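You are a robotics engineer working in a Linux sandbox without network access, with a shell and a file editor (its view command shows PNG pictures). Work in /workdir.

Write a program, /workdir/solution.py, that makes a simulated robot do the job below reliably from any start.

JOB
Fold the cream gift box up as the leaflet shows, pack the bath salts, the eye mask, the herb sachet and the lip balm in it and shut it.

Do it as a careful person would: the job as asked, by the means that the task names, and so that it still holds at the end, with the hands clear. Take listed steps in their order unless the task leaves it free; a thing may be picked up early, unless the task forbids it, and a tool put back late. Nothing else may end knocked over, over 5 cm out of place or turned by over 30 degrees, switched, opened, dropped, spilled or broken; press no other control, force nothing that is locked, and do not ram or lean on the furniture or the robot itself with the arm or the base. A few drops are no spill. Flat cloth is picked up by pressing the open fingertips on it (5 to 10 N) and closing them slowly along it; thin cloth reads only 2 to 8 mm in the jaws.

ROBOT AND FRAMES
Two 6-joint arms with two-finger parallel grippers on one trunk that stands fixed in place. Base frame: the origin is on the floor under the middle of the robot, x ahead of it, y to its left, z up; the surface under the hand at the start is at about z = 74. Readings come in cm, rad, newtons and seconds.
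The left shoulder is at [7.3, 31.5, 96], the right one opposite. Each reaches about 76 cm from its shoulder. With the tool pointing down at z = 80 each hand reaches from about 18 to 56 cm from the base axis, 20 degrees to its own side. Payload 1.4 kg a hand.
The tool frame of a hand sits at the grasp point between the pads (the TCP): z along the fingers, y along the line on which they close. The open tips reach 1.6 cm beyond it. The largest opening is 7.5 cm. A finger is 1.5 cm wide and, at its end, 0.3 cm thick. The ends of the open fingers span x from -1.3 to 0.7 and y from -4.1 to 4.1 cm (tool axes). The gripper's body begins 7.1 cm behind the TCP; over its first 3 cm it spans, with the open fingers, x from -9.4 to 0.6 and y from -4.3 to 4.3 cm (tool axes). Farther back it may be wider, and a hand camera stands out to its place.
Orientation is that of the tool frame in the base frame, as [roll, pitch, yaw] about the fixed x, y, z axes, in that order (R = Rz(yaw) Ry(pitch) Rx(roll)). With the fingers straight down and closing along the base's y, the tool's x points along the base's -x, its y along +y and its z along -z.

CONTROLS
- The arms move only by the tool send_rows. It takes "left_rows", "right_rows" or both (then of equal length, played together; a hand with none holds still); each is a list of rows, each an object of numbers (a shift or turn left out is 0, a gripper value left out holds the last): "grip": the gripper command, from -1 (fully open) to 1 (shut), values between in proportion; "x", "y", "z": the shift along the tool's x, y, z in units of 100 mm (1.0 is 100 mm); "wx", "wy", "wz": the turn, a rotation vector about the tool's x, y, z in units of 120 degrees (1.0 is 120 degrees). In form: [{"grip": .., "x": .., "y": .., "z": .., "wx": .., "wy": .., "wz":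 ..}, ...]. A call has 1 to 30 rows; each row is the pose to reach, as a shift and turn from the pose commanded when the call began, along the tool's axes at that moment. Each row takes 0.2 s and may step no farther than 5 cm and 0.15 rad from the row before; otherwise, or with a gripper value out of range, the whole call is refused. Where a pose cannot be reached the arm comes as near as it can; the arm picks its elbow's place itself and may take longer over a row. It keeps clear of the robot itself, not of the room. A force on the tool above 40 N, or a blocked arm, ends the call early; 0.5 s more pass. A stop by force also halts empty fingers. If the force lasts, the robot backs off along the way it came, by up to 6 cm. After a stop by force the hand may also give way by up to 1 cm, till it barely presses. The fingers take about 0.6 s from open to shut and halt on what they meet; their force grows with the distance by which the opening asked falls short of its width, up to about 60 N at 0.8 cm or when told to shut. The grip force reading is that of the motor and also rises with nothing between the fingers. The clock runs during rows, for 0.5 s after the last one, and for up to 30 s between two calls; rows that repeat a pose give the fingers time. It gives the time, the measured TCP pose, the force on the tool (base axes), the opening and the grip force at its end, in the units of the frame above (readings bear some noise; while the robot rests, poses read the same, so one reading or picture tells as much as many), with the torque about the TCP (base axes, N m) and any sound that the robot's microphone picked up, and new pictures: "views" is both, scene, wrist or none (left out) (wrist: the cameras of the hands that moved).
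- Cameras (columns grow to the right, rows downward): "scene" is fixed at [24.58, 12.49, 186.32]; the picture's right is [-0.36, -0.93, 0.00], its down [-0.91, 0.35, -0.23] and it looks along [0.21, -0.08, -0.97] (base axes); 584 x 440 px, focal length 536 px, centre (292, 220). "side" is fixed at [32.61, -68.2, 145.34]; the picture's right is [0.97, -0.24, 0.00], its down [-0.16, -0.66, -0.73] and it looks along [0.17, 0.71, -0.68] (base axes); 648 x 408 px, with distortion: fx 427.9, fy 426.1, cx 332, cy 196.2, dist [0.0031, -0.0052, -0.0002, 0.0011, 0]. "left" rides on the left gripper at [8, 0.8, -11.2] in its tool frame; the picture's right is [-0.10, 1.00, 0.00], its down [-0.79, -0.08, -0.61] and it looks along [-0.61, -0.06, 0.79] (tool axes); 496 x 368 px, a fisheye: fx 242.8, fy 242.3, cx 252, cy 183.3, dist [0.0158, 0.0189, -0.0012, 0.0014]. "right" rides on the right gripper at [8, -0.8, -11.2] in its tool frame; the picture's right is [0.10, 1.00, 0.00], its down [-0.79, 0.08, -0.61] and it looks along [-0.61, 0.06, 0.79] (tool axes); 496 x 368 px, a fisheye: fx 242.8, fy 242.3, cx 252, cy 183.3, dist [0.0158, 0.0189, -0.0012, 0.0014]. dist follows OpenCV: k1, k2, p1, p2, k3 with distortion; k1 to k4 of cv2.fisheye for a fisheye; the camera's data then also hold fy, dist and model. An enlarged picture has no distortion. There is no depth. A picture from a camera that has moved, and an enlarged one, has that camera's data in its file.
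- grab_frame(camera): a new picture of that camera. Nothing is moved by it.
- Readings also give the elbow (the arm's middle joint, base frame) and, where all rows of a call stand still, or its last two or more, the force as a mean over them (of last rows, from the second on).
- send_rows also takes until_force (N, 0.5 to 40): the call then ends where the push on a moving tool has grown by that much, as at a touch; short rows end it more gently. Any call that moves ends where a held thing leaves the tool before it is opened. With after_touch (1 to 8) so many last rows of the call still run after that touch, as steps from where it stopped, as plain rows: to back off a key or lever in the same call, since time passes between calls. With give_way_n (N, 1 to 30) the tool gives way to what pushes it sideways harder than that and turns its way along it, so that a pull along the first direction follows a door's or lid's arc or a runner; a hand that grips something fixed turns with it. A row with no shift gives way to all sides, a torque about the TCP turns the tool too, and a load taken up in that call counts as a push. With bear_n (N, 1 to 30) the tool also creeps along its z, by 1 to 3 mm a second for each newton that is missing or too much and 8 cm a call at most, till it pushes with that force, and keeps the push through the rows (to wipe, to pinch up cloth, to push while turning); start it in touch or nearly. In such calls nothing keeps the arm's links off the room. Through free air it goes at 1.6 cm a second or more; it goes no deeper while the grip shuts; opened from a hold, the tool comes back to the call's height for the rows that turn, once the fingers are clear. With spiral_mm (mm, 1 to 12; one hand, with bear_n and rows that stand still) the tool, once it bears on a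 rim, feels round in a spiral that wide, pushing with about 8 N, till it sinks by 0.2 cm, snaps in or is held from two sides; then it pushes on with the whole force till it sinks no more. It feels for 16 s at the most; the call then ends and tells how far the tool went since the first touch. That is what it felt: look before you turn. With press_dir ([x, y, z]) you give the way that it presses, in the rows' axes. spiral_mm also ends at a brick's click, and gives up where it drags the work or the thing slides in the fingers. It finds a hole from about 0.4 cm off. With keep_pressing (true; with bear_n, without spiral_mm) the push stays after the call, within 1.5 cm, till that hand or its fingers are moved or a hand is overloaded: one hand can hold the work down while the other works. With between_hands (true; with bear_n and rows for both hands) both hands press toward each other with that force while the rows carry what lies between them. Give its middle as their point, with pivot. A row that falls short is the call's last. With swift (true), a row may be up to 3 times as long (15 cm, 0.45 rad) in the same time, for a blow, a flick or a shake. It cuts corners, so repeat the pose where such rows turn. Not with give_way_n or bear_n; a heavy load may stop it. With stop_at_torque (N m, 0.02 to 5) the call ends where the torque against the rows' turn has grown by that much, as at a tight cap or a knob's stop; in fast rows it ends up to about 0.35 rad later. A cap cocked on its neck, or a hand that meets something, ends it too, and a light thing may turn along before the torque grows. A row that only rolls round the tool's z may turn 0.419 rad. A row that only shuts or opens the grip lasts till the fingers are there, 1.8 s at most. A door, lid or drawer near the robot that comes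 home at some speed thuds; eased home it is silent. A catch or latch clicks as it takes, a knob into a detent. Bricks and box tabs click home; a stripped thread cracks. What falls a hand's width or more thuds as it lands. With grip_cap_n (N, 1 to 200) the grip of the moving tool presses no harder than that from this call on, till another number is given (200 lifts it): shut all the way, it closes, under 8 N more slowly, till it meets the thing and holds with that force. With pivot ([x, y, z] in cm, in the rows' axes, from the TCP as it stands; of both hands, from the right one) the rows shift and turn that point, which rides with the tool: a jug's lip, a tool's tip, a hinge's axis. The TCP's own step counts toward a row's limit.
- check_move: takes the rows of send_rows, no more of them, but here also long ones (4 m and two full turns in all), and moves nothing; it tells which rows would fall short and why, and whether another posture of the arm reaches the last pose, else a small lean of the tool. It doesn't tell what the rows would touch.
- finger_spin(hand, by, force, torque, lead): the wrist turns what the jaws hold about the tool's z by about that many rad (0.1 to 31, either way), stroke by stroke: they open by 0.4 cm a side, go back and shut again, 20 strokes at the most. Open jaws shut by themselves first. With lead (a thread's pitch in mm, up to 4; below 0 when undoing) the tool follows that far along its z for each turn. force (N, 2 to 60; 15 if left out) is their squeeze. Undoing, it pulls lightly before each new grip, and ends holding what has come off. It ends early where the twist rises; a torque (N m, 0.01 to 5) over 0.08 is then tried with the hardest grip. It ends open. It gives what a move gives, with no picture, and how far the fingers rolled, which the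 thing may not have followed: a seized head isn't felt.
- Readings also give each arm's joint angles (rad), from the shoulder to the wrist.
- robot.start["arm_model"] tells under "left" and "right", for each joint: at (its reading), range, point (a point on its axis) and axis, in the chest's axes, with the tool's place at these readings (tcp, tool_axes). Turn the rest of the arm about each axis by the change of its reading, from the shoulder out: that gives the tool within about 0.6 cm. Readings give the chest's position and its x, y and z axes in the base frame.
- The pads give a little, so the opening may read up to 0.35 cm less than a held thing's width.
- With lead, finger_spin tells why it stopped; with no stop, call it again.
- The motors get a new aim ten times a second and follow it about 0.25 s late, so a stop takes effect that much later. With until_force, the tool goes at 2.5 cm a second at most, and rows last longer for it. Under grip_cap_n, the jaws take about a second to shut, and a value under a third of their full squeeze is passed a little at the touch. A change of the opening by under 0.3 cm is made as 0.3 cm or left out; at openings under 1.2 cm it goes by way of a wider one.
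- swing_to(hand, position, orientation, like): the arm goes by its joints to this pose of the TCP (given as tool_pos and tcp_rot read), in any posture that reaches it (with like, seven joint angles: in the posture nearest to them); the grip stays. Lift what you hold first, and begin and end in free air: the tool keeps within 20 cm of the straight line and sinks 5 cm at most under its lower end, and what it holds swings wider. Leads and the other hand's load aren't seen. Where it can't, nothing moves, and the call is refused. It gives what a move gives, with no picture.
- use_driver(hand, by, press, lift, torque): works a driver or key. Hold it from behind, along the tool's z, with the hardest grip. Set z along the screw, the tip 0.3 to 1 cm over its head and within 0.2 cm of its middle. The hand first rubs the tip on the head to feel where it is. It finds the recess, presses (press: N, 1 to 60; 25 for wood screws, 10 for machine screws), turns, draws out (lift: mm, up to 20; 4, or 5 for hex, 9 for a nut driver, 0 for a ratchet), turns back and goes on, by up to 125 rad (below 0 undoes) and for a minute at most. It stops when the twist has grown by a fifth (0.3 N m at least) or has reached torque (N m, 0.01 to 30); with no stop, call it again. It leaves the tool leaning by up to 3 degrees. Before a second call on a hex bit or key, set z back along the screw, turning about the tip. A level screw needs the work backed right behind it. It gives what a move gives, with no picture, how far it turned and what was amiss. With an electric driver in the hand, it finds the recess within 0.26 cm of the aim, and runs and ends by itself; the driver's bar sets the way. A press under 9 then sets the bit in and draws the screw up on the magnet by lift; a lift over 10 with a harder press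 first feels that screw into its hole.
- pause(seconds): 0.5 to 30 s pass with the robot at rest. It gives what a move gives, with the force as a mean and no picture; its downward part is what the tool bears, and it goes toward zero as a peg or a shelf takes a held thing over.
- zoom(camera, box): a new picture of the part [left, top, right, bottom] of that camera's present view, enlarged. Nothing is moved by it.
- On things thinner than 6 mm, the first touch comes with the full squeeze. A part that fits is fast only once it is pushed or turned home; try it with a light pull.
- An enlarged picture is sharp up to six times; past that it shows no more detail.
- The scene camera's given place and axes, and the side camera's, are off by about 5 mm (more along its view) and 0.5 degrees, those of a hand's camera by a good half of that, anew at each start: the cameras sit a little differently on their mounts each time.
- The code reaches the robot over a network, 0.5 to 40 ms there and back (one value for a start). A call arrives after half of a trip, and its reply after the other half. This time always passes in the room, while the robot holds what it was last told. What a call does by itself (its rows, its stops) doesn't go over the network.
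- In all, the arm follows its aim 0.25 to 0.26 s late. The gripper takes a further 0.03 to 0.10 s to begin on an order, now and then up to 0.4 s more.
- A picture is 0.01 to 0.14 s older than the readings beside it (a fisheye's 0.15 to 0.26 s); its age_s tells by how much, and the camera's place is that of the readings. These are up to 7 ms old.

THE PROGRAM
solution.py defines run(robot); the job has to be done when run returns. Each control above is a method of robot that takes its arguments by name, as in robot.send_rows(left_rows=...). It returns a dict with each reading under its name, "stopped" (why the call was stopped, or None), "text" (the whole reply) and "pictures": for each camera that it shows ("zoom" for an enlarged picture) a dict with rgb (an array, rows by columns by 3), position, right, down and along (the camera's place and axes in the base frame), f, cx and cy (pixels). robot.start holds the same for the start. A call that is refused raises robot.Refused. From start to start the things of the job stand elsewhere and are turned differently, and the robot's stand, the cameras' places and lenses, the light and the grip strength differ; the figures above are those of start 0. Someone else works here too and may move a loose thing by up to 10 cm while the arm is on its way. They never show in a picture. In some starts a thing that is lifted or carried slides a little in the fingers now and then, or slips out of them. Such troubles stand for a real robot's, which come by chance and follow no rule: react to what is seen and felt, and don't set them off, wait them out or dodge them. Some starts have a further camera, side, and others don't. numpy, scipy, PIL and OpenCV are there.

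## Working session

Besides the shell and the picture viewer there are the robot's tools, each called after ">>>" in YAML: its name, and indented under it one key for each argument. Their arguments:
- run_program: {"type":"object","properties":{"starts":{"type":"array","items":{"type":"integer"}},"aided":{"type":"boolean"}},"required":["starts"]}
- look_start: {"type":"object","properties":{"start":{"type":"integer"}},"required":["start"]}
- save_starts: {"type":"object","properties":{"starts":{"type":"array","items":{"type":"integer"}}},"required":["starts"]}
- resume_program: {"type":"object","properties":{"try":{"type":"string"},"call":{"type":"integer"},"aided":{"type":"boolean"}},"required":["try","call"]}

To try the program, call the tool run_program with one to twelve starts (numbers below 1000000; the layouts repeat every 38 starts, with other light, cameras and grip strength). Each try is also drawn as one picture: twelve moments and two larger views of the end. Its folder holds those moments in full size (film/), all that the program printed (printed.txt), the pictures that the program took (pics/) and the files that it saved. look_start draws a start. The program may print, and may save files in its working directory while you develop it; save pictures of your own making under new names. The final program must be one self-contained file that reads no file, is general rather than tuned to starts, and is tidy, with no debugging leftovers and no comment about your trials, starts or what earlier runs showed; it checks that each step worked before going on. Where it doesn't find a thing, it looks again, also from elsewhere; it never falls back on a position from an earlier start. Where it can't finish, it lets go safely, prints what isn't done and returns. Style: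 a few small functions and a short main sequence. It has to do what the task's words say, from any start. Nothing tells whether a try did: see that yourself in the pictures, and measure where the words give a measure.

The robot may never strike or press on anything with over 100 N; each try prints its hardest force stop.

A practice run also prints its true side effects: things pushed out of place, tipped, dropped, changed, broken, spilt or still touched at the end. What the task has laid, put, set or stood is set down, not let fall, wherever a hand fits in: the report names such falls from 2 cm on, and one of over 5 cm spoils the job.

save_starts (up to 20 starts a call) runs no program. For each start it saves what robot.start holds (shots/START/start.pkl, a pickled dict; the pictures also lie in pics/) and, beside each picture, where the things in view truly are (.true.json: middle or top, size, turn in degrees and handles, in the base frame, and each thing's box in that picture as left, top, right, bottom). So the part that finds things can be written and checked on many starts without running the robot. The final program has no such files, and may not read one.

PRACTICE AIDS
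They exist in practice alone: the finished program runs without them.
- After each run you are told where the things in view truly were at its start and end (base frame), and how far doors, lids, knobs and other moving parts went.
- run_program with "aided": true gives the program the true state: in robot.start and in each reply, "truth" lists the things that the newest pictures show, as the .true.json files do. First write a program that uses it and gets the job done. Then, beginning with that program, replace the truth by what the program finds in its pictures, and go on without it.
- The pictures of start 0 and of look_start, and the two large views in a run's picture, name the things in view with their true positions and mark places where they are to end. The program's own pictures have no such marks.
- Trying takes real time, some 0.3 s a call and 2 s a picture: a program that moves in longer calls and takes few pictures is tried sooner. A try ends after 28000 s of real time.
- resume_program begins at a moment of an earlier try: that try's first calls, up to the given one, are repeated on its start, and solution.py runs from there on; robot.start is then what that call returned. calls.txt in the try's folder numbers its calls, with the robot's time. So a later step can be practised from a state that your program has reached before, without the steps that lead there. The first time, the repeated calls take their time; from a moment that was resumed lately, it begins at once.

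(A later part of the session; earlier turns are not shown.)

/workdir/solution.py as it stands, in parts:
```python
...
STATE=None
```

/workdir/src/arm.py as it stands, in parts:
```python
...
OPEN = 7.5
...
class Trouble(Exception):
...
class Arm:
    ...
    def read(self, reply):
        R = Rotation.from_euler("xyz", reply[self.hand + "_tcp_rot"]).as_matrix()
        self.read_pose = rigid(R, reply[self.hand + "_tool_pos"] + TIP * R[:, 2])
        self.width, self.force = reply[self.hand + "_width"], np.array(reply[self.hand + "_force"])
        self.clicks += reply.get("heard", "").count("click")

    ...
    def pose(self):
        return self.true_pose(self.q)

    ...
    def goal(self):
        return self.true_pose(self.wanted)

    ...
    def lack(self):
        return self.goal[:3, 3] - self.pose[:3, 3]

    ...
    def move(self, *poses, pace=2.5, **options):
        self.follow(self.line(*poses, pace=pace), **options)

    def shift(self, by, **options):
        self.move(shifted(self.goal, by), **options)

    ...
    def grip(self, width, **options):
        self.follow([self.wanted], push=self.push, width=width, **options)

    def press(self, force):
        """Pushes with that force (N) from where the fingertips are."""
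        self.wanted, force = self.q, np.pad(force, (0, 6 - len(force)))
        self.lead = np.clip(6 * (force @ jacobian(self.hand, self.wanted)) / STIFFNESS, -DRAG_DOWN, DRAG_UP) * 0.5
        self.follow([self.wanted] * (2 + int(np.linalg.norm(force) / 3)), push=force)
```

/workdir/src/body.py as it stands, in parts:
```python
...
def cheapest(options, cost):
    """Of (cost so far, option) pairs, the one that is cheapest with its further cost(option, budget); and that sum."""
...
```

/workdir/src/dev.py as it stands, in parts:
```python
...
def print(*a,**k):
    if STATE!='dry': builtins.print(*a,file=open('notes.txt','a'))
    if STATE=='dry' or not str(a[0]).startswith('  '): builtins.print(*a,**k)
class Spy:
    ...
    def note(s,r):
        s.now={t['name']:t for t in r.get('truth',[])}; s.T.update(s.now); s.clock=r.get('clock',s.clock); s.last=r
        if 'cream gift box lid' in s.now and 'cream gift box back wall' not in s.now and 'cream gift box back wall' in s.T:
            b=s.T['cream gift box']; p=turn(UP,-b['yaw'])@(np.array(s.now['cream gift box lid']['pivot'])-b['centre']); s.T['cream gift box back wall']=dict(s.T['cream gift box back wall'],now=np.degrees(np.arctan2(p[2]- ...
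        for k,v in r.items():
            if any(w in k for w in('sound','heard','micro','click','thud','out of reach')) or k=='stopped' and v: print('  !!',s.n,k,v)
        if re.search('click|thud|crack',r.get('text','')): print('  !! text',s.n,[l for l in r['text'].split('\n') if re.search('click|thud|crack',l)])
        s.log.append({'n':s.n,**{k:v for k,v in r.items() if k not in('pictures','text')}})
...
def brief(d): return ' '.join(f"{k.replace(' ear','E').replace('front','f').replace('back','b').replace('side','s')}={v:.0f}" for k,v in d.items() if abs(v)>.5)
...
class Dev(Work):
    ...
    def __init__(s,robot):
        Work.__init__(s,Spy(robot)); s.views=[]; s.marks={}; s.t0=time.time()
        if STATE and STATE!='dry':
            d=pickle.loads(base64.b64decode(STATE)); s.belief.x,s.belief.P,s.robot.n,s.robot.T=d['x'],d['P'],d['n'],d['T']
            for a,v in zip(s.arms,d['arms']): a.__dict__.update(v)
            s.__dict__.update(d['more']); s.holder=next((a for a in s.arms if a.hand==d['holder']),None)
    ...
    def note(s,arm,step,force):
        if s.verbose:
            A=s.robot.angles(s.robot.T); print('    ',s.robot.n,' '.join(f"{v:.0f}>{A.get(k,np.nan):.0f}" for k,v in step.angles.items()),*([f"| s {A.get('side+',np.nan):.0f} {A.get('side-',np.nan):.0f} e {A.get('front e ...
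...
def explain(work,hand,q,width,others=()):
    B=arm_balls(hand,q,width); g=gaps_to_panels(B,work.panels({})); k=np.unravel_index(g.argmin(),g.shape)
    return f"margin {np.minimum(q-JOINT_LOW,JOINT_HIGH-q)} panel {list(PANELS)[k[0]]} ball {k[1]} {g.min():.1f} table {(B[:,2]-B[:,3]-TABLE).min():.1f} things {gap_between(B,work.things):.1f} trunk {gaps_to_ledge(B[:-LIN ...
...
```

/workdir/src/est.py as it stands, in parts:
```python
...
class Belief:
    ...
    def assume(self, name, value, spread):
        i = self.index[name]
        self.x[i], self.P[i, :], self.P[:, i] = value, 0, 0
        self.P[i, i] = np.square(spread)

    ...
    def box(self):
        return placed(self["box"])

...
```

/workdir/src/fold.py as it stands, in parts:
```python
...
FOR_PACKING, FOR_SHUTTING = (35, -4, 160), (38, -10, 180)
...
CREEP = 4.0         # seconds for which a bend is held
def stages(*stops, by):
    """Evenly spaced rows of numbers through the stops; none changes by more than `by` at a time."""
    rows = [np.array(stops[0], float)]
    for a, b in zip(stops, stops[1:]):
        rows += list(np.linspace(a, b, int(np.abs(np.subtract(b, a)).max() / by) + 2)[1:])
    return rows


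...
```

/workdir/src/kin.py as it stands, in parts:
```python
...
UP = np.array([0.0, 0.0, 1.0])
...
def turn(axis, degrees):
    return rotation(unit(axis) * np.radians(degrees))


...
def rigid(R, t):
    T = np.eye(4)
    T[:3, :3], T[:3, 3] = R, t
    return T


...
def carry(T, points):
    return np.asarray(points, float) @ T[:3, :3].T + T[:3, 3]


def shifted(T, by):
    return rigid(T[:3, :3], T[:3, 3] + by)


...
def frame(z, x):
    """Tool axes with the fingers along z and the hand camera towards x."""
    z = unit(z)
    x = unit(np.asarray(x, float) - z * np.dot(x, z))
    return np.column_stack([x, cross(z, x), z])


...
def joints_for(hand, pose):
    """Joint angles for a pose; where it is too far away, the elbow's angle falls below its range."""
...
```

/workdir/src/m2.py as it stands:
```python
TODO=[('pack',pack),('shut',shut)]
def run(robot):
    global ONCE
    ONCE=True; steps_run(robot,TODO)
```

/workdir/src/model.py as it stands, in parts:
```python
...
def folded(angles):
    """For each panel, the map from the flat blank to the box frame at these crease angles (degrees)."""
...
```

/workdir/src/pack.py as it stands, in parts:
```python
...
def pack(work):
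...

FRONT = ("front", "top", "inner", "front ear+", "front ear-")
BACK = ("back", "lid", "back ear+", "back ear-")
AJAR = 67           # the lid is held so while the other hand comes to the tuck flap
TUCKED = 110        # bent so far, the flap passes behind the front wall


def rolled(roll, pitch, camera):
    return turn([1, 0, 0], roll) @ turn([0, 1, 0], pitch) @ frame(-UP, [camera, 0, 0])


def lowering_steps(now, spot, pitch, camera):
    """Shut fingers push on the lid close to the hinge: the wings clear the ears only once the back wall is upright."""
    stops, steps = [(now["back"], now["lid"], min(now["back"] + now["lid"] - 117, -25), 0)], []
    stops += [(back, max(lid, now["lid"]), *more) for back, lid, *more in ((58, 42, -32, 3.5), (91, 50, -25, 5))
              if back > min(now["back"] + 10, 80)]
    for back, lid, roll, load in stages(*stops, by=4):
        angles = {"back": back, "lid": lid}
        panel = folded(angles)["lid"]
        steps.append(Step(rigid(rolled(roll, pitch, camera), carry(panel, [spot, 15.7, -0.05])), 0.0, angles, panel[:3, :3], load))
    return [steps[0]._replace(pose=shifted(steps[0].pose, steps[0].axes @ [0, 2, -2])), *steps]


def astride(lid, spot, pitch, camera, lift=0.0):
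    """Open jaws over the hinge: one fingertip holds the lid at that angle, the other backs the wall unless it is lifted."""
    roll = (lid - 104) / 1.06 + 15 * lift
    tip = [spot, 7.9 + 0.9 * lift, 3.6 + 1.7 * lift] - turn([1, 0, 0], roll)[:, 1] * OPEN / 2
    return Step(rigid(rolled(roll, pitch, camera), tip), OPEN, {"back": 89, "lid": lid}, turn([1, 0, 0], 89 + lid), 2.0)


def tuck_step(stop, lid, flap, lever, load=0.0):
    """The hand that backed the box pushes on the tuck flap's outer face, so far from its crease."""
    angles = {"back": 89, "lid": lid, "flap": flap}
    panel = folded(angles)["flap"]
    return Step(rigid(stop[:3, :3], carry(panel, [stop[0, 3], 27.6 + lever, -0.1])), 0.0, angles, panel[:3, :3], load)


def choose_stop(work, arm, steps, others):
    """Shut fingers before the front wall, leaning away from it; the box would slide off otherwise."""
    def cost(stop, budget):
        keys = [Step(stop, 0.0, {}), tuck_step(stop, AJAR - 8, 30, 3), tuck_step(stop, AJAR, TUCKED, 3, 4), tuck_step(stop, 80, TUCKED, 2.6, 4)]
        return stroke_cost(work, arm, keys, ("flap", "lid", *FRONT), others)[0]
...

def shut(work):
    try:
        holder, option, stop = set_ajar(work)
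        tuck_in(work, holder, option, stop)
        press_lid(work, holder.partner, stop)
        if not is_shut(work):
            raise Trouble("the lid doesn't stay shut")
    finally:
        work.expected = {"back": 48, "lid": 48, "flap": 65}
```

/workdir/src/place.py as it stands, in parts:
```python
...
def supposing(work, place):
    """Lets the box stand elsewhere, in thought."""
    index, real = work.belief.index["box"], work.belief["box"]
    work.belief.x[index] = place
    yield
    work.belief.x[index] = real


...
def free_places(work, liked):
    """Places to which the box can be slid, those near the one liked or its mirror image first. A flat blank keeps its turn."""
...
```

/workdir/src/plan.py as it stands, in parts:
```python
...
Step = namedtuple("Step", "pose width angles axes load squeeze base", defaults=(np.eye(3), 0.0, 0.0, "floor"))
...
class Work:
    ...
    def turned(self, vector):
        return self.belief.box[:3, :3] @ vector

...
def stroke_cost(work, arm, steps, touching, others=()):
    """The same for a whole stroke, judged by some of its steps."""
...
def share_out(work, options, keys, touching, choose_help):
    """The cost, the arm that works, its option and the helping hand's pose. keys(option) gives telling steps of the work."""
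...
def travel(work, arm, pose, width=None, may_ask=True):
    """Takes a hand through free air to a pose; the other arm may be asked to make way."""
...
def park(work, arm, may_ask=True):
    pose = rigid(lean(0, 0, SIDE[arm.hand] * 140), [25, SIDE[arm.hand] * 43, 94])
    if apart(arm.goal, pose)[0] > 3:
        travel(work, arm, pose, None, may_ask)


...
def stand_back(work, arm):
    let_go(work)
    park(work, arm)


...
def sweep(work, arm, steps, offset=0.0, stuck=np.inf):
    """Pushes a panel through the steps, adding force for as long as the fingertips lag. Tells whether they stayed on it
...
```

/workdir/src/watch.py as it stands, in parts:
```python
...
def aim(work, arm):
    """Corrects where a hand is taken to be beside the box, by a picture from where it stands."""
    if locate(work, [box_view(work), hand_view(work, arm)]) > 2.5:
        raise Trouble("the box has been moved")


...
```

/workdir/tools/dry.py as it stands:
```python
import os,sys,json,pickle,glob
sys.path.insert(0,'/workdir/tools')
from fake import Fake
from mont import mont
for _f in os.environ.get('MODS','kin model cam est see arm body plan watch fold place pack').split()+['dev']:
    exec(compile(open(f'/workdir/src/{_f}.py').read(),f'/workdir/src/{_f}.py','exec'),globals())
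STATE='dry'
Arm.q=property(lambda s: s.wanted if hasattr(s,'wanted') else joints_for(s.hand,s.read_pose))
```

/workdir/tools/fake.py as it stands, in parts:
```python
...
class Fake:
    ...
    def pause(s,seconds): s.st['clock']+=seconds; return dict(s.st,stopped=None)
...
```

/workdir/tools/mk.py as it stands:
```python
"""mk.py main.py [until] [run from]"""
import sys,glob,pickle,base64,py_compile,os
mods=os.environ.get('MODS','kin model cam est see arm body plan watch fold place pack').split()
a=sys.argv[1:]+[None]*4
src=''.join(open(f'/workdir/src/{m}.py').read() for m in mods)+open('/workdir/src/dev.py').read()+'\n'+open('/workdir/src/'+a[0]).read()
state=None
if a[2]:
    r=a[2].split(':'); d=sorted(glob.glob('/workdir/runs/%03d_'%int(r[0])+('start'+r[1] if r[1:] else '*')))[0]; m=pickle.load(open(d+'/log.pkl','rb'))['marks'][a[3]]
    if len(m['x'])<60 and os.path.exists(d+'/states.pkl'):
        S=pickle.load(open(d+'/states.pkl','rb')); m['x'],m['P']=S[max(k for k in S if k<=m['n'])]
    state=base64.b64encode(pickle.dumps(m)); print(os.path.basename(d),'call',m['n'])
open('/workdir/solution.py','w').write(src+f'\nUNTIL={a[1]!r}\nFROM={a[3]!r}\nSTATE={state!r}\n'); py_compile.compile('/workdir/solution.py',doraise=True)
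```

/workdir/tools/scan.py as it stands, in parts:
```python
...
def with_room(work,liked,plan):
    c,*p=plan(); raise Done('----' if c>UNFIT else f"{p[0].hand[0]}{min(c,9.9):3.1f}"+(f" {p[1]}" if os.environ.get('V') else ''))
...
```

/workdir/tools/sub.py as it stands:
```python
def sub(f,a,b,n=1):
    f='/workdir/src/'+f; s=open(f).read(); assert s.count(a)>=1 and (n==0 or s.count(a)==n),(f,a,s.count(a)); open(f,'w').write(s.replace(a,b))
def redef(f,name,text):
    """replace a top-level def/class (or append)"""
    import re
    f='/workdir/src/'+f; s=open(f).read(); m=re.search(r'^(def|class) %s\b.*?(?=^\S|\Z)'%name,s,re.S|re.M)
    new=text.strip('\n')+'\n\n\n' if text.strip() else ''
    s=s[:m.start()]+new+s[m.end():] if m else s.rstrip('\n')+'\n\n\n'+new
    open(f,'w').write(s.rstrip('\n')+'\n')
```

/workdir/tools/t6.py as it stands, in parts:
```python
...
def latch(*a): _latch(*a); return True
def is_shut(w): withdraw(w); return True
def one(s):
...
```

```bash
cd /workdir && cp -r src old/src_c16a && python3 - <<'EOF'
s=open('src/pack.py').read()
i=s.index('FRONT = ("front"'); j=s.index('def is_shut')
new='''FRONT = ("front", "top", "inner", "front ear+", "front ear-")
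BACK = ("back", "lid", "back ear+", "back ear-")
AJAR, NEARLY_SHUT, SHUT = 68, 82, 95    # the lid's angle while its flap is bent in, once that is behind the front wall, at the end
TUCKED = 113        # bent so far, the flap passes behind the front wall


def rolled(roll, pitch, camera):
    return turn([1, 0, 0], roll) @ turn([0, 1, 0], pitch) @ frame(-UP, [camera, 0, 0])


def lowering_steps(now, spot, pitch, camera):
    """Shut fingers push on the lid close to the hinge: the wings clear the ears only once the back wall is upright.
    A lid that lies too low for that is first raised farther out."""
    slope, steps = now["back"] + now["lid"], []
    stops = [(now["back"], now["lid"], np.clip(slope - 117, -75, -25), np.interp(slope, (26, 45), (11, 2.9)), 0)]
    stops += [(back, max(lid, now["lid"]), roll, 2.9, load) for back, lid, roll, load in ((25, 27, -66, 1), (58, 42, -32, 3.5), (91, 50, -25, 5))
              if back > min(now["back"] + 6, 80)]
    for back, lid, roll, lever, load in stages(*stops, by=4):
        angles = {"back": back, "lid": lid}
        panel = folded(angles)["lid"]
        steps.append(Step(rigid(rolled(roll, pitch, camera), carry(panel, [spot, 12.8 + lever, -0.05])), 0.0, angles, panel[:3, :3], load))
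    away = np.maximum(steps[0].axes @ [0, 2, -2], 0)
    return [steps[0]._replace(pose=shifted(steps[0].pose, away)), *steps]


def behind_wall(spot, pitch, camera):
    return rigid(rolled(-28, pitch, camera), [spot, 8.2, 3.7])


def before_wall(spot, pitch, camera):
    return rigid(rolled(32, pitch, camera), [spot, -8.1, 3.3])


def astride(lid, flap, lever, spot, pitch, camera):
    """Open jaws over the lid's edge: one fingertip lies on the lid, the other where the tuck flap is at that angle,
    so far from its crease."""
    angles = {"back": 87, "lid": lid, "flap": flap}
    upper, lower = carry(folded(angles)["lid"], [spot, 24.2, 0]), carry(folded(angles)["flap"], [spot, 27.6 + lever, 0])
    _, y, z = upper - lower
    return Step(rigid(rolled(np.degrees(np.arctan2(z, y)), pitch, camera), (upper + lower) / 2), np.hypot(y, z), {**angles, "flap": max(flap, 86)})


def choose_tucking(work, arm, steps, others):
    def cost(option, budget):
        keys = [astride(*row, *option) for row in ((AJAR, 32, 4.2), (NEARLY_SHUT, TUCKED, 2.8), (SHUT, 25, 3.8))]
        keys += [Step(before_wall(*option), 0.0, {}), Step(shifted(keys[0].pose, [0, 2.5, 4.5]), OPEN, {})]
        return stroke_cost(work, arm, keys, ("flap", "lid", *FRONT), others)[0]

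    return cheapest([((pitch / 22) ** 2 + abs(spot - steps[0].pose[0, 3]) / 3, (spot, pitch, camera))
                     for spot, pitch, camera in product((0, -2, 2), (0, -12, 12, -24, 24), (1, -1))], cost)


def plan_shutting(work):
    """The cost, the arm that raises the lid, its option, and that of the other one."""
    def keys(option):
        steps = lowering_steps(work.belief.angles, *option)
        return [*steps[:2], *steps[::-3], Step(behind_wall(*option), 0.0, {"back": 87, "lid": AJAR})]

    options = [((pitch / 25) ** 2 + abs(spot) / 5, (spot, pitch, camera)) for spot, pitch, camera in product((0, -2, 2), (0, 12, -12, 24, -24), (1, -1))]
    return share_out(work, options, keys, BACK, choose_tucking)


def swing_lid_over(work, arm, option, stop):
    """The other hand stands before the front wall; the box would slide off otherwise."""
    stand_back(work, arm)
    travel(work, arm.partner, work.belief.box @ shifted(stop, [0, -1.8, 0]), 0)
    aim(work, arm.partner)
    arm.partner.move(work.belief.box @ stop, pace=0.4)
    travel(work, arm, work.belief.box @ lowering_steps(work.belief.angles, *option)[0].pose, 0)
    aim(work, arm)
    work.expected = dict(SPRUNG_OPEN)
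    if not sweep(work, arm, lowering_steps(work.belief.angles, *option), stuck=2.0):
        raise Trouble("the lid catches on the walls")


def take_lid_over(work, arm, option, stop):
    """The hand from the front wall comes round onto the lid, and the other one goes behind the back wall."""
    hold = astride(AJAR, 32, 4.2, *option)
    arm.shift(work.turned([0, -3.5, 1]), pace=1.2)
    arm.move(*[work.belief.box @ shifted(hold.pose, [0, *by]) for by in ((-5.5, 0.5), (-3, 6.5), (2.5, 5.5))], pace=1.5)
    arm.grip(hold.width, hold=1)
    arm.move(*[work.belief.box @ shifted(hold.pose, [0, *by]) for by in ((2.5, 4), (1, 2), (0, 0))], pace=0.6, push=-1.0 * UP)
    work.note(arm, hold, arm.force)
    arm.partner.move(*[work.belief.box @ shifted(stop, [0, *by]) for by in ((0, 4), (2, 2.5), (2, 0))], pace=0.6)
    for name in ("back", "lid"):
        work.belief.assume(name, hold.angles[name], 2.0)
    aim(work, arm)
    arm.partner.move(work.belief.box @ stop, pace=0.4, push=work.turned([0, -1, 0]))


def follow_jaws(work, arm, steps, push):
    for step in steps:
        arm.move(work.belief.box @ step.pose, pace=0.4, push=work.turned(push), width=(arm.width, step.width), hold=1)
        work.note(arm, step, np.array([arm.width, step.width]))


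def tuck_in(work, arm, option):
    """The jaws bend the tuck flap in, take it down behind the front wall and let it spring against that."""
    bending = stages((max(work.belief.angles["flap"] - 22, 20),), (TUCKED + 6 * work.caution,), by=16)
    follow_jaws(work, arm, [astride(AJAR, flap, 2.8, *option) for flap, in bending], [0, 1, -1.5])
    follow_jaws(work, arm, [astride(lid, *bending[-1], 2.8, *option) for lid in (75, NEARLY_SHUT)], [0, 1.5, -3])
    if arm.lack[2] < -0.9:
        raise Trouble("the tuck flap catches on the front wall")
    follow_jaws(work, arm, [astride(NEARLY_SHUT, *row, *option) for row in ((95, 2.0), (60, 2.0), (25, 3.8))], [0, 0, -3])


def press_lid(work, arm, option):
    """Lightly at first: a tuck flap that has stayed outside holds the lid up."""
    follow_jaws(work, arm, [astride(SHUT, 12, 3.6, *option)], [0, 0, -3.5])
    if arm.lack[2] < -0.7:
        raise Trouble("the tuck flap catches on the front wall")
    arm.press(-8 * UP)
    work.robot.pause(seconds=3 * CREEP)
    work.note(arm, astride(SHUT, 12, 3.6, *option), arm.force)
    for each in (arm.partner, arm):
        each.press(0 * UP)
        each.move(shifted(each.goal, 3 * UP - 3 * each.goal[:3, 2]), pace=0.7)
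        work.note(each, astride(SHUT, 12, 3.6, *option), arm.force)


'''
new=new.replace('TUCKED = 113        # bent so far, the flap passes behind the front wall\n','TUCKED = 113        # bent so far, the flap passes behind the front wall\nSPRUNG_OPEN = {"back": 48, "lid": 48, "flap": 62}\n')
s=s[:i]+new+s[j:]
k=s.index('def shut(work)')
s=s[:k]+'''def shut(work):
    arm, raising, tucking = with_room(work, FOR_SHUTTING, partial(plan_shutting, work))
    swing_lid_over(work, arm, raising, before_wall(*tucking))
    take_lid_over(work, arm.partner, tucking, behind_wall(*raising))
    tuck_in(work, arm.partner, tucking)
    press_lid(work, arm.partner, tucking)
    if not is_shut(work):
        work.expected = dict(SPRUNG_OPEN)
        raise Trouble("the lid doesn't stay shut")
'''
open('src/pack.py','w').write(s)
EOF
cat tools/fake.py
cat > tools/t7.py <<'EOF'
"""t7.py RUN:START... : dry run of shut from a run's packed state"""
import sys
_a=sys.argv[1:]; sys.argv=sys.argv[:1]
_n=__name__; __name__='x'; exec(open('/workdir/tools/t6.py').read()); __name__=_n
def two(a):
  r,s=a.split(':'); m=pickle.load(open(f'/workdir/runs/{int(r):03d}_start{s}/log.pkl','rb'))['marks']['pack']
  with contextlib.redirect_stdout(io.StringIO()) as o:
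    w=Dev(Fake(int(s)%38)); w.verbose=False; t=time.time(); w.belief.x=m['x']; w.__dict__.update(m['more'])
    try:
        for arm in w.arms: park(w,arm)
        print('START',a,w.belief['box'][[0,1,3]]*[1,1,57.3],'edge',round(w.edge),brief({k:w.belief.angles[k] for k in('back','lid','flap')})); shut(w)
    except Trouble as e: print('TROUBLE',e)
    print('END',round(time.time()-t))
  L=o.getvalue().strip().split('\n'); return '\n'.join(l for k,l in enumerate(L) if 'plan' not in l or 'plan' not in L[k+1])
if __name__=='__main__':
    for r in Pool(2).imap(two,_a): builtins.print(r,flush=True)
EOF
export OMP_NUM_THREADS=1 OPENBLAS_NUM_THREADS=1; python3 tools/t7.py 99:86 99:84 99:42 99:52 99:61 99:51 99:71 99:76 99:107 99:100
```

```text
"""dry run of solution.py with an ideal robot: fake.py START"""
import sys,json,pickle,numpy as np,copy
from scipy.spatial.transform import Rotation as Ro
class Fake:
    Refused=RuntimeError
    def __init__(s,start):
        s.start=pickle.load(open(f'/workdir/shots/{start}/start.pkl','rb')); s.truth=json.load(open(f'/workdir/shots/{start}/pics/000_scene.true.json'))['things']
        s.start['truth']=s.truth; s.st={k:v for k,v in s.start.items() if k not in('pictures','text')}
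    def send_rows(s,**kw):
        n=0
        for h in('left','right'):
            if h+'_rows' in kw:
                n=len(kw[h+'_rows']); assert n<=30
                r=kw[h+'_rows'][-1]; R=Ro.from_euler('xyz',s.st[h+'_tcp_rot'])
                s.st[h+'_tool_pos']=np.array(s.st[h+'_tool_pos'])+R.apply([r['x']*10,r['y']*10,r['z']*10])
                s.st[h+'_tcp_rot']=(R*Ro.from_rotvec(np.radians(120)*np.array([r['wx'],r['wy'],r['wz']]))).as_euler('xyz')
                if 'grip' in r: s.st[h+'_width']=getattr(s,'thing',3.3) if 'grip_cap_n' in kw else (1-r['grip'])*3.75
        s.st['clock']+=.2*n+.5
        return dict(s.st,stopped=None)
    def pause(s,seconds): s.st['clock']+=seconds; return dict(s.st,stopped=None)
    def grab_frame(s,camera): return dict(s.start)
    def zoom(s,camera,box): return dict(s.st,pictures={'zoom':s.start['pictures'][camera]})
    def swing_to(s,**k): return dict(s.st,stopped=None)
START 99:86 [ 41.97  -9.09 138.19] edge 27 b=14 lid=27 flap=62
TROUBLE the hands find no room for it
END 46
START 99:84 [ 42.98  -9.19 123.96] edge 18 b=12 lid=24 flap=58
TROUBLE the hands find no room for it
END 37
START 99:42 [ 42.03  -9.21 140.44] edge 33 b=10 lid=19 flap=75
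TROUBLE the hands find no room for it
END 47
START 99:52 [ 40.82  -8.76 139.04] edge 17 b=13 lid=27 flap=61
TROUBLE the hands find no room for it
END 32
START 99:61 [ 42.27 -10.25 139.77] edge 35 b=12 lid=25 flap=69
TROUBLE the hands find no room for it
END 49multiprocessing.pool.RemoteTraceback: 
"""
Traceback (most recent call last):
  File "/workdir/tools/t7.py", line 11, in two
    print('START',a,w.belief['box'][[0,1,3]]*[1,1,57.3],'edge',round(w.edge),brief({k:w.belief.angles[k] for k in('back','lid','flap')})); shut(w)
                                                                                                                                           ~~~~^^^
  File "/workdir/src/pack.py", line 312, in shut
    arm, raising, tucking = with_room(work, FOR_SHUTTING, partial(plan_shutting, work))
                            ~~~~~~~~~^^^^^^^^^^^^^^^^^^^^^^^^^^^^^^^^^^^^^^^^^^^^^^^^^^
  File "/workdir/src/place.py", line 109, in with_room
    cost, *found = plan()
                   ~~~~^^
  File "/workdir/src/pack.py", line 235, in plan_shutting
    return share_out(work, options, keys, BACK, choose_tucking)
  File "/workdir/src/dev.py", line 75, in share_out
    if c<UNFIT: print(f'  plan {c:.1f} at',a[0].belief['box'][[0,1,3]]*[1,1,57.3],p[0].hand,p[1],'pin',*(['stay'] if p[2] is None else [p[2][:2,3],(-p[2][:3,2]).round(2),p[2][:3,0].round(1)]),f'{time.time()-t:.1f}s')
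                                                                                                                                        ~~~~^^^^^^
TypeError: tuple indices must be integers or slices, not tuple
"""

The above exception was the direct cause of the following exception:

Traceback (most recent call last):
  File "/workdir/tools/t7.py", line 16, in <module>
    for r in Pool(2).imap(two,_a): builtins.print(r,flush=True)
             ~~~~~~~~~~~~^^^^^^^^
TypeError: tuple indices must be integers or slices, not tuple
```

```bash
cd /workdir && export OMP_NUM_THREADS=1 OPENBLAS_NUM_THREADS=1; python3 - <<'EOF'
exec(open('/workdir/tools/sub.py').read())
sub('dev.py',"if p[2] is None else [p[2][:2,3]","if p[2] is None else [p[2]] if isinstance(p[2],tuple) else [p[2][:2,3]")
EOF
cat > /tmp/e1.py <<'EOF'
exec(open('/workdir/tools/dry.py').read())
def load(a):
    r,s=a.split(':'); m=pickle.load(open(f'/workdir/runs/{int(r):03d}_start{s}/log.pkl','rb'))['marks']['pack']
    w=Dev(Fake(int(s)%38)); w.belief.x=m['x']; w.__dict__.update(m['more']); return w
EOF
python3 - <<'EOF'
exec(open('/tmp/e1.py').read())
for a in ('99:52','99:86','99:84','99:42','99:61','99:107'):
    w=load(a); print(a,brief(w.belief.angles))
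    P=list(islice(free_places(w,FOR_SHUTTING),200)); print(len(P),[(p[[0,1,3]]*[1,1,57.3]).round() for p in P[:5]])
    with supposing(w,P[0]):
        arm=[a for a in w.arms if a.hand=='right'][0]
        for opt in ((0,0,1),(0,0,-1)):
            steps=lowering_steps(w.belief.angles,*opt); keys=[*steps[:2], *steps[::-3], Step(behind_wall(*opt), 0.0, {"back": 87, "lid": AJAR})]
            print(opt,[round(float(stroke_cost(w,arm,[k],BACK)[0]),1) for k in keys])
            if a=='99:52':
              for k in keys[:2]+keys[-3:-1]: print('   ',k.pose[:3,3],explain(w,'right',joints_for('right',w.belief.box@k.pose),0))
EOF
```

```text
99:52 f=90 top=77 inner=102 b=13 lid=27 flap=61 s+=88 fE+=89 bE+=86 wing+=88 s-=89 fE-=90 bE-=82 wing-=90
143 [array([ 38., -10., 180.]), array([ 38., -10., 165.]), array([ 38., -10., 195.]), array([ 38., -14., 180.]), array([ 38.,  -6., 180.])]
(0, 0, 1) [inf, inf, 0.0, 0.0, 0.0, 0.0, 0.0, 0.0, 0.6, inf, 0.0]
    [ 0.   19.32  4.25] margin [ 2.15  0.77  0.89 -0.08  0.47  1.  ] panel lid ball 2 1.9 table 0.1 things 8.4 trunk 11.4 other []
    [ 0.   16.5   4.25] margin [2.21 0.83 1.   0.04 0.41 1.08] panel lid ball 38 -0.1 table 0.3 things 8.4 trunk 11.4 other []
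    [ 0.   14.28  4.38] margin [2.29 1.05 1.25 0.43 0.47 1.42] panel wing- ball 38 -1.4 table 3.9 things 8.4 trunk 11.4 other []
    [ 0.   16.5   4.25] margin [2.21 0.83 1.   0.04 0.41 1.08] panel lid ball 38 -0.1 table 0.3 things 8.4 trunk 11.4 other []
(0, 0, -1) [inf, inf, inf, inf, inf, inf, inf, inf, inf, inf, inf]
    [ 0.   19.32  4.25] margin [2.03 0.95 1.34 0.12 0.57 0.09] panel lid ball 15 1.9 table -0.1 things 10.4 trunk 12.7 other []
    [ 0.   16.5   4.25] margin [2.11 0.99 1.25 0.23 0.5  0.02] panel lid ball 30 -0.1 table -0.0 things 10.2 trunk 12.7 other []
    [ 0.   14.28  4.38] margin [ 2.21  1.21  1.04  0.57  0.52 -0.31] panel wing+ ball 36 -1.4 table 3.9 things 10.5 trunk 12.7 other []
    [ 0.   16.5   4.25] margin [2.11 0.99 1.25 0.23 0.5  0.02] panel lid ball 30 -0.1 table -0.0 things 10.2 trunk 12.7 other []
99:86 f=90 top=77 inner=102 b=14 lid=27 flap=62 s+=89 fE+=89 bE+=86 wing+=93 s-=90 fE-=89 bE-=81 wing-=89
200 [array([ 38., -10., 180.]), array([ 38., -10., 165.]), array([ 38., -10., 195.]), array([ 38., -14., 180.]), array([ 38.,  -6., 180.])]
(0, 0, 1) [inf, inf, 0.0, 0.0, 0.0, 0.0, 0.0, 0.0, 0.6, inf, 0.0]
(0, 0, -1) [inf, inf, inf, inf, inf, inf, inf, inf, inf, inf, inf]
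99:84 f=91 top=77 inner=102 b=12 lid=24 flap=58 s+=88 fE+=89 bE+=83 wing+=88 s-=89 fE-=89 bE-=86 wing-=87
152 [array([ 38., -10., 180.]), array([ 38., -10., 165.]), array([ 38., -10., 195.]), array([ 38., -14., 180.]), array([ 38.,  -6., 180.])]
(0, 0, 1) [inf, inf, 0.0, 0.0, 0.0, 0.0, 0.0, 0.0, 0.6, inf, 0.0]
(0, 0, -1) [1.7, inf, inf, inf, inf, inf, inf, inf, inf, inf, inf]
99:42 f=92 top=77 inner=102 b=10 lid=19 flap=75 s+=86 fE+=88 bE+=88 wing+=92 s-=90 fE-=88 bE-=78 wing-=90
200 [array([ 37., -10., 180.]), array([ 40., -10., 180.]), array([ 37., -14., 180.]), array([ 37.,  -6., 180.]), array([ 37., -10., 195.])]
(0, 0, 1) [inf, inf, 0.0, 0.0, 0.0, 0.0, 0.0, 0.0, 0.6, inf, 0.0]
(0, 0, -1) [inf, inf, inf, inf, inf, inf, inf, inf, inf, inf, inf]
99:61 f=91 top=77 inner=102 b=12 lid=25 flap=69 s+=86 fE+=86 bE+=89 wing+=113 s-=90 fE-=87 bE-=83 wing-=89
200 [array([ 39., -10., 180.]), array([ 39., -14., 180.]), array([ 39.,  -6., 180.]), array([ 39., -10., 195.]), array([ 39., -14., 195.])]
(0, 0, 1) [inf, inf, 0.0, 0.0, 0.0, 0.0, 0.0, 0.0, 0.6, inf, 0.0]
(0, 0, -1) [4.9, inf, inf, inf, inf, inf, inf, inf, inf, inf, inf]
99:107 f=92 top=77 inner=102 b=15 lid=26 flap=60 s+=88 fE+=90 bE+=81 wing+=91 s-=89 fE-=90 bE-=84 wing-=90
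200 [array([ 38., -10., 180.]), array([ 38., -10., 165.]), array([ 38., -10., 195.]), array([ 38., -14., 180.]), array([ 38.,  -6., 180.])]
(0, 0, 1) [inf, inf, 0.0, 0.0, 0.0, 0.0, 0.0, 0.0, 0.6, inf, 0.0]
(0, 0, -1) [inf, inf, inf, inf, inf, inf, inf, inf, inf, inf, inf]
```

```bash
cd /workdir && export OMP_NUM_THREADS=1 OPENBLAS_NUM_THREADS=1; python3 - <<'EOF'
exec(open('/workdir/tools/sub.py').read())
redef('pack.py','lowering_steps','''
def lowering_steps(now, spot, pitch, camera):
    """Shut fingers push on the lid close to the hinge: the wings clear the ears only once the back wall is upright.
    A lid that lies too low for that is first raised by its far end."""
    slope, steps = now["back"] + now["lid"], []
    stops = [(now["back"], now["lid"], min(slope - 120, -25), 2.9, 0)]
    if slope < 56:
        stops = [(now["back"], now["lid"], -56, 13.5, 0), (32, 30, -56, 12, 0.5), (38, 34, -50, 2.2, 2)]
    stops += [(back, max(lid, now["lid"]), roll, 2.9, load) for back, lid, roll, load in ((58, 42, -32, 3.5), (91, 50, -25, 5))
              if back > min(now["back"] + 10, 80)]
    for back, lid, roll, lever, load in stages(*stops, by=4):
        angles = {"back": back, "lid": lid}
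        panel = folded(angles)["lid"]
        steps.append(Step(rigid(rolled(roll, pitch, camera), carry(panel, [spot, 12.8 + lever, -0.05])), 0.0, angles, panel[:3, :3], load))
    return [steps[0]._replace(pose=shifted(steps[0].pose, steps[0].axes @ [0, 2, -2])), *steps]
''')
sub('pack.py','BACK = ("back", "lid", "back ear+", "back ear-")','BACK = ("back", "lid", "flap", "back ear+", "back ear-")')
EOF
python3 tools/t7.py 99:86 99:84 99:42 99:52 99:61 99:51 99:71 99:76 99:107 99:100
```

```text
START 99:86 [ 41.97  -9.09 138.19] edge 27 b=14 lid=27 flap=62
  plan 3.6 at [ 41.97  -9.09 138.19] right (-2, -12, 1) pin (-2, 24, 1) 0.5s
END 1
START 99:84 [ 42.98  -9.19 123.96] edge 18 b=12 lid=24 flap=58
  plan 2.1 at [ 38.   -10.   180.01] right (0, 12, 1) pin (0, 24, 1) 0.5s
  slid True [ 38.   -10.    73.96 180.01] [ 38.   -10.    73.96 180.01]
  plan 2.1 at [ 38.   -10.   180.01] right (0, 12, 1) pin (0, 24, 1) 0.5s
END 2
START 99:42 [ 42.03  -9.21 140.44] edge 33 b=10 lid=19 flap=75
  plan 2.0 at [ 36.8  -10.   180.01] right (2, 12, 1) pin (2, 12, 1) 0.5s
  slid True [ 36.8  -10.    74.01 180.01] [ 36.8  -10.    74.01 180.01]
  plan 2.0 at [ 36.8  -10.   180.01] right (2, 12, 1) pin (2, 12, 1) 0.5s
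END 2
START 99:52 [ 40.82  -8.76 139.04] edge 17 b=13 lid=27 flap=61
  plan 2.1 at [ 38.   -10.   180.01] right (0, 12, 1) pin (0, 24, 1) 0.5s
  slid True [ 38.   -10.    73.94 180.01] [ 38.   -10.    73.94 180.01]
  plan 2.1 at [ 38.   -10.   180.01] right (0, 12, 1) pin (0, 24, 1) 0.5s
END 2
START 99:61 [ 42.27 -10.25 139.77] edge 35 b=12 lid=25 flap=69
  plan 2.7 at [ 42.27 -10.25 139.77] right (0, -12, 1) pin (0, 24, 1) 0.5s
END 1
START 99:51 [ 41.82  -8.33 154.09] edge 28 b=17 lid=27 flap=64
  plan 1.5 at [ 41.82  -8.33 154.09] right (0, 0, 1) pin (0, 24, 1) 0.2s
END 0
START 99:71 [ 41.65  -9.44 139.08] edge 29 b=15 lid=27 flap=66
  plan 3.3 at [ 41.65  -9.44 139.08] right (-2, -12, 1) pin (-2, 24, 1) 0.5s
END 1
START 99:76 [ 41.67  -9.32 140.78] edge 28 b=19 lid=26 flap=61
  plan 3.1 at [ 41.67  -9.32 140.78] right (-2, -12, 1) pin (0, 24, 1) 0.4s
END 1
START 99:107 [ 42.11  -9.64 139.97] edge 29 b=15 lid=26 flap=60
  plan 3.1 at [ 42.11  -9.64 139.97] right (-2, -12, 1) pin (0, 24, 1) 0.4s
END 1
START 99:100 [ 44.65  -9.4  138.17] edge 38 b=14 lid=26 flap=62
  plan 2.9 at [ 44.65  -9.4  138.17] right (0, -12, 1) pin (0, 24, 1) 0.7s
END 1
```

```bash
cd /workdir && python3 - <<'EOF'
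s=open('tools/mk.py').read()
i=s.index('if a[2]:'); j=s.index("open('/workdir/solution.py','w')")
s=s[:i]+'''if a[2]:
    M=[]
    for one in a[2].split(','):
        r=one.split(':'); d=sorted(glob.glob('/workdir/runs/%03d_'%int(r[0])+('start'+r[1] if r[1:] else '*')))[0]; M.append(pickle.load(open(d+'/log.pkl','rb'))['marks'][a[3]])
        print(os.path.basename(d),'call',M[-1]['n'])
    state=base64.b64encode(pickle.dumps(M))
'''+s[j:]
open('tools/mk.py','w').write(s)
exec(open('/workdir/tools/sub.py').read())
sub('dev.py',"d=pickle.loads(base64.b64decode(STATE));","d=min(pickle.loads(base64.b64decode(STATE)),key=lambda d:sum(np.abs(a.read_pose-v['read_pose']).sum() for a,v in zip(s.arms,d['arms'])));")
EOF
python3 tools/mk.py m2.py shut 99:51,99:71,99:42,99:86,99:84,99:52,99:61 pack; ls -la solution.py
```

```text
099_start51 call 745
099_start71 call 666
099_start42 call 658
099_start86 call 621
099_start84 call 730
099_start52 call 787
099_start61 call 749
-rw-r--r-- 1 agent agent 574001 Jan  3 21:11 solution.py
```

>>> resume_program:
  try: "099_start71"
  call: 666
  aided: true

```text
start 71: the program ran to its end; ended at 1299 s after 48 calls; force stops 0; side effects: gift box back is still touched; gift box lid is still touched; gift box flap is still touched; picture: runs/100_start71/film.png
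truly, at the start (base frame, cm): cream gift box middle [45.6, -23.3, 74.1], turned -176.0 degrees; bath salts middle [63.3, 19.8, 76.2], turned 69.0 degrees; cream gift box inside top [45.6, -23.5, 74.3], turned -176.0 degrees; eye mask middle [56.4, 23.2, 76.1], turned 64.0 degrees; herb sachet middle [42.5, 29.2, 76.1], turned 63.0 degrees; lip balm middle [49.3, 25.8, 76.2], turned 70.0 degrees; cream gift box right front ear middle [33.7, -13.6, 74.1], turned to -0.0 degrees (shut 90.0, open 0.0); cream gift box inner wall middle [44.4, -7.4, 74.1], turned to 0.0 degrees (shut 90.0, open 0.0); cream gift box wall top middle [44.6, -10.2, 74.1], turned to -0.0 degrees (shut 90.0, open 0.0); cream gift box front wall middle [44.8, -12.9, 74.1], turned to -0.0 degrees (shut 90.0, open 0.0); cream gift box right side middle [34.5, -24.1, 74.1], turned to 0.0 degrees (shut 90.0, open 0.0); cream gift box left front ear middle [55.9, -12.0, 74.1], turned to -0.0 degrees (shut 90.0, open 0.0); cream gift box right back ear middle [35.2, -34.4, 74.1], turned to 0.0 degrees (shut 90.0, open 0.0); cream gift box left side middle [56.6, -22.5, 74.1], turned to 0.0 degrees (shut 90.0, open 0.0); cream gift box back wall middle [46.3, -33.6, 74.1], turned to -0.0 degrees (shut 90.0, open 0.0); cream gift box left back ear middle [57.4, -32.8, 74.1], turned to 0.0 degrees (shut 90.0, open 0.0)
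truly, at the end (base frame, cm): cream gift box middle [41.8, -9.3, 74.1], turned 141.0 degrees; bath salts middle [46.5, -9.5, 75.3], turned -40.0 degrees; cream gift box inside top [41.7, -9.4, 74.3], turned 141.0 degrees; eye mask middle [36.6, -9.7, 75.2], turned -39.0 degrees; herb sachet middle [40.8, -4.5, 75.2], turned -40.0 degrees; lip balm middle [42.9, -15.1, 75.3], turned -41.0 degrees; cream gift box lid flap middle [46.0, -4.2, 81.3], turned to 87.0 degrees (shut 90.0, open 0.0); cream gift box back wall middle [36.7, -15.6, 76.6], turned to 86.0 degrees (shut 90.0, open 0.0); cream gift box wall top middle [46.6, -3.5, 79.1], turned to 79.2 degrees (shut 90.0, open 0.0); cream gift box left back ear middle [41.6, -19.0, 76.7], turned to 89.3 degrees (shut 90.0, open 0.0); cream gift box inner wall middle [46.4, -3.7, 76.8], turned to 99.8 degrees (shut 90.0, open 0.0); cream gift box front wall middle [46.8, -3.2, 76.6], turned to 90.1 degrees (shut 90.0, open 0.0); cream gift box left front ear middle [51.1, -7.1, 76.7], turned to 90.4 degrees (shut 90.0, open 0.0); cream gift box lid middle [41.1, -10.2, 81.1], turned to 77.7 degrees (shut 90.0, open 0.0); cream gift box right back ear middle [32.4, -11.4, 76.7], turned to 89.3 degrees (shut 90.0, open 0.0); cream gift box right front ear middle [42.1, 0.2, 76.7], turned to 90.3 degrees (shut 90.0, open 0.0)
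truly, parts that move: cream gift box right front ear turns from 90 (shut) to 0 (open) degrees: -0 at the start, -7.9 to 150.5 on the way, 90.3 at the end; cream gift box inner wall turns from 90 (shut) to 0 (open) degrees: 0 at the start, 0 to 127.3 on the way, 99.8 at the end; cream gift box wall top turns from 90 (shut) to 0 (open) degrees: -0 at the start, -0.2 to 80.3 on the way, 79.2 at the end; cream gift box front wall turns from 90 (shut) to 0 (open) degrees: -0 at the start, -2.3 to 91.5 on the way, 90.1 at the end; cream gift box right side turns from 90 (shut) to 0 (open) degrees: 0 at the start, 0 to 138.3 on the way, 88.7 at the end; cream gift box left front ear turns from 90 (shut) to 0 (open) degrees: -0 at the start, -5.8 to 132.6 on the way, 90.4 at the end; cream gift box right back ear turns from 90 (shut) to 0 (open) degrees: 0 at the start, -7.8 to 149.2 on the way, 89.3 at the end; cream gift box left side turns from 90 (shut) to 0 (open) degrees: 0 at the start, 0 to 137.3 on the way, 88.5 at the end
TROUBLE the tuck flap catches on the front wall
== trouble 714 t=1299
```

```bash
cd /workdir && export OMP_NUM_THREADS=1 OPENBLAS_NUM_THREADS=1; cut -c1-150 runs/100_start71/notes.txt
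```

```text
  plan 3.3 at [ 41.65  -9.44 139.08] right (-2, -12, 1) pin (-2, 24, 1) 0.5s
  locate 669 [0.99, 0.93] moved 0.1 left [-0.03  0.1   0.2 ] off -0.0 -0.1 0.1 flap=66(60)
  locate 673 [0.97, 0.35] moved 0.1 right [-0.24 -0.13  0.31] off 0.0 -0.1 -0.0 flap=66(60)
     674 15>11 27>30 [-1.73 26.08  9.61] lack [-0.27 -0.43  0.49] F [0. 0. 0.]
     675 15>14 27>30 [-2.09 22.85 10.62] lack [ 0.09 -0.02 -0.37] F [-0.   0.   1.6]
     676 18>16 28>32 [-2.03 22.04 11.2 ] lack [ 0.03 -0.15 -0.18] F [ 0.  -0.5  1.4]
     677 22>17 28>33 [-2.11 21.12 11.72] lack [ 0.11 -0.2  -0.02] F [-0.  -0.9  1.2]
     678 25>20 29>36 [-2.13 20.03 12.31] lack [ 0.13 -0.11 -0.02] F [-0.  -1.   1.5]
     679 29>22 29>38 [-2.13 19.07 12.9 ] lack [ 0.13 -0.16 -0.09] F [-0.  -0.9  1.5]
     680 32>22 30>42 [-2.07 18.06 13.35] lack [ 0.07 -0.19 -0.11] F [-0.  -1.   1.7]
     681 34>23 31>46 [-1.97 15.96 10.68] lack [-0.03 -0.17  0.05] F [-0.  -1.1  2.2]
     682 36>26 33>50 [-2.   14.06  8.38] lack [-0.   -0.01 -0.34] F [-0.  -0.8  2.9]
     683 38>33 34>48 [-2.27 12.47  5.41] lack [ 0.27  0.17 -0.23] F [-0.  -1.4  3.1]
     684 41>38 35>45 [-2.34 12.21  5.98] lack [ 0.34  0.1  -0.39] F [-0.  -1.3  3.2]
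     685 45>40 37>45 [-2.42 11.88  6.2 ] lack [ 0.42  0.08 -0.24] F [ 0.  -1.8  3.4]
     686 48>44 38>45 [-2.4 11.5  6.5] lack [ 0.4   0.06 -0.19] F [-0.  -1.9  3.6]
     687 51>47 39>45 [-2.37 11.11  6.75] lack [ 0.37  0.03 -0.11] F [-0.  -1.8  3.8]
     688 55>51 41>45 [-2.36 10.71  7.05] lack [ 0.36 -0.03 -0.12] F [-0.  -1.6  3.9]
     689 58>54 42>47 [-2.29 10.2   7.37] lack [ 0.29  0.   -0.18] F [-0.  -1.4  4.2]
     690 62>55 43>54 [-2.23  9.65  7.25] lack [0.23 0.05 0.06] F [ 0.  -1.5  4.4]
     691 65>59 44>54 [-2.08  9.26  7.32] lack [ 0.08 -0.06  0.08] F [ 0.  -0.9  4.5]
     692 69>63 45>54 [-2.09  8.69  7.45] lack [ 0.09 -0.    0.01] F [-0.  -0.4  4.6]
     693 73>67 46>54 [-2.1   8.24  7.51] lack [ 0.1  -0.06 -0.04] F [-0.  -0.3  4.6]
     694 76>71 46>56 [-2.09  7.64  7.47] lack [ 0.09  0.03 -0.02] F [ 0.  -0.2  4.9]
     695 80>75 47>56 [-2.07  7.1   7.47] lack [ 0.07  0.06 -0.08] F [-0.  -0.2  4.9]
     696 84>78 48>57 [-2.05  6.66  7.39] lack [ 0.05  0.01 -0.08] F [-0.  -0.4  5. ]
     697 87>82 49>60 [-2.05  6.18  7.25] lack [ 0.05 -0.   -0.07] F [ 0.  -0.4  5.3]
     698 91>86 50>61 [-2.06  5.64  7.05] lack [ 0.06  0.07 -0.03] F [ 0.  -0.4  5.5]
     702 87>90 68>66 86>60 [-1.91 -5.62 10.51] lack [-0.09 -0.13 -0.05] F [ 4.2 -5.6  0.4]
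  locate 705 [0.91, 0.98] moved 0.4 left [-0.04  0.69 -0.22] off 0.0 -0.0 -0.1 bE+=85(90) bE-=79(90) flap=65(60)
     707 87>90 68>64 86>61 [-1.89 -4.36 10.26] lack [-0.11 -0.66  0.02] F [5.8 5.9]
     708 87>90 68>68 86>64 [-1.91 -4.54  9.65] lack [-0.09 -0.35  0.31] F [5.6 5.6]
     709 87>89 68>70 86>68 [-1.91 -4.48  9.44] lack [-0.09 -0.21  0.25] F [5.3 5.2]
     710 87>89 68>70 86>72 [-1.89 -4.48  9.34] lack [-0.11  0.05  0.13] F [5.  4.8]
     711 87>88 68>73 99>79 [-1.8  -4.71  8.76] lack [-0.2   0.59  0.56] F [4.3 4.3]
     712 87>87 68>74 113>85 [-1.74 -4.78  8.6 ] lack [-0.26  0.99  0.65] F [3.7 3.7]
     713 87>87 75>77 113>85 [-1.85 -5.12  7.79] lack [-0.15  0.91 -0.03] F [3.7 3.7]
     714 87>86 82>78 113>87 [-2.1  -5.25  7.6 ] lack [ 0.1   0.8  -1.37] F [3.7 3.7]
TROUBLE the tuck flap catches on the front wall
== trouble 714 t=1299
  == real 94 cpu 3 [ 41.81  -9.4  139.92] off 0.0 -0.1 -1.1 bE+=85(89) bE-=79(89) lid=67(78) flap=65(87) | fE+=90 inner=100 top=79 f=90 s+=89 fE-=90 b
```

```bash
cd /workdir && export OMP_NUM_THREADS=1 OPENBLAS_NUM_THREADS=1; python3 - <<'EOF'
exec(open('/workdir/tools/sub.py').read())
redef('pack.py','astride','''
def astride(lid, flap, lever, load, spot, pitch, camera):
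    """Open jaws over the lid's edge: one fingertip lies on the lid, the other where the tuck flap is at that angle,
    so far from its crease."""
    panels, square = folded({"back": 87, "lid": lid, "flap": flap}), {"back": 87, "lid": lid, "flap": 90}
    upper, lower = carry(panels["lid"], [spot, 24.2, 0]), carry(panels["flap"], [spot, 27.6 + lever, 0])
    _, y, z = upper - lower
    pose = rigid(rolled(np.degrees(np.arctan2(z, y)), pitch, camera), (upper + lower) / 2)
    return Step(pose, np.hypot(y, z), square, folded(square)["flap"][:3, :3], load)
''')
sub('pack.py','((AJAR, 32, 4.2), (NEARLY_SHUT, TUCKED, 2.8), (SHUT, 25, 3.8))','((AJAR, 32, 4.2, 0), (NEARLY_SHUT, TUCKED, 2.8, 5), (SHUT, 12, 3.6, 0))')
sub('pack.py','astride(AJAR, 32, 4.2, *option)','astride(AJAR, 32, 4.2, 0, *option)')
redef('pack.py','follow_jaws','')
redef('pack.py','tuck_in','''
def tuck_in(work, arm, option):
    """The jaws bend the tuck flap in, take it down behind the front wall and let it spring against that."""
    rest, deep = work.belief.angles["flap"], TUCKED + 6 * work.caution
    rows = stages((AJAR, rest - 24, 2.9, 0), (AJAR, rest, 2.9, 0), (AJAR, deep, 2.9, 5), (AJAR, deep, 2.9, 5), by=13)
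    sweep(work, arm, [astride(*row, *option) for row in rows + stages(rows[-1], (NEARLY_SHUT, deep, 2.9, 5), by=4)])
    if arm.lack[2] < -0.9:
        raise Trouble("the tuck flap catches on the front wall")
    sweep(work, arm, [astride(NEARLY_SHUT, *row, *option)._replace(squeeze=-3) for row in ((95, 2.0, 1), (60, 2.0, 0), (25, 3.8, 0))])
''')
redef('pack.py','press_lid','''
def press_lid(work, arm, option):
    """Lightly at first: a tuck flap that has stayed outside holds the lid up."""
    sweep(work, arm, [astride(SHUT, 12, 3.6, 0, *option)._replace(squeeze=-3.5)])
    if arm.lack[2] < -0.7:
        raise Trouble("the tuck flap catches on the front wall")
    arm.press(-8 * UP)
    work.robot.pause(seconds=3 * CREEP)
    work.note(arm, astride(SHUT, 12, 3.6, 0, *option), arm.force)
    for each in (arm.partner, arm):
        each.press(0 * UP)
        each.move(shifted(each.goal, 3 * UP - 3 * each.goal[:3, 2]), pace=0.7)
        work.note(each, astride(SHUT, 12, 3.6, 0, *option), arm.force)
''')
EOF
python3 tools/t7.py 99:71 99:84; python3 tools/mk.py m2.py shut 99:51,99:71,99:42,99:86,99:84,99:52,99:61 pack >/dev/null
```

```text
START 99:71 [ 41.65  -9.44 139.08] edge 29 b=15 lid=27 flap=66
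  plan 3.3 at [ 41.65  -9.44 139.08] right (-2, -12, 1) pin (-2, 24, 1) 0.5s
END 1
START 99:84 [ 42.98  -9.19 123.96] edge 18 b=12 lid=24 flap=58
  plan 2.1 at [ 38.   -10.   180.01] right (0, 12, 1) pin (0, 24, 1) 0.5s
  slid True [ 38.   -10.    73.96 180.01] [ 38.   -10.    73.96 180.01]
  plan 2.1 at [ 38.   -10.   180.01] right (0, 12, 1) pin (0, 24, 1) 0.5s
END 2
```

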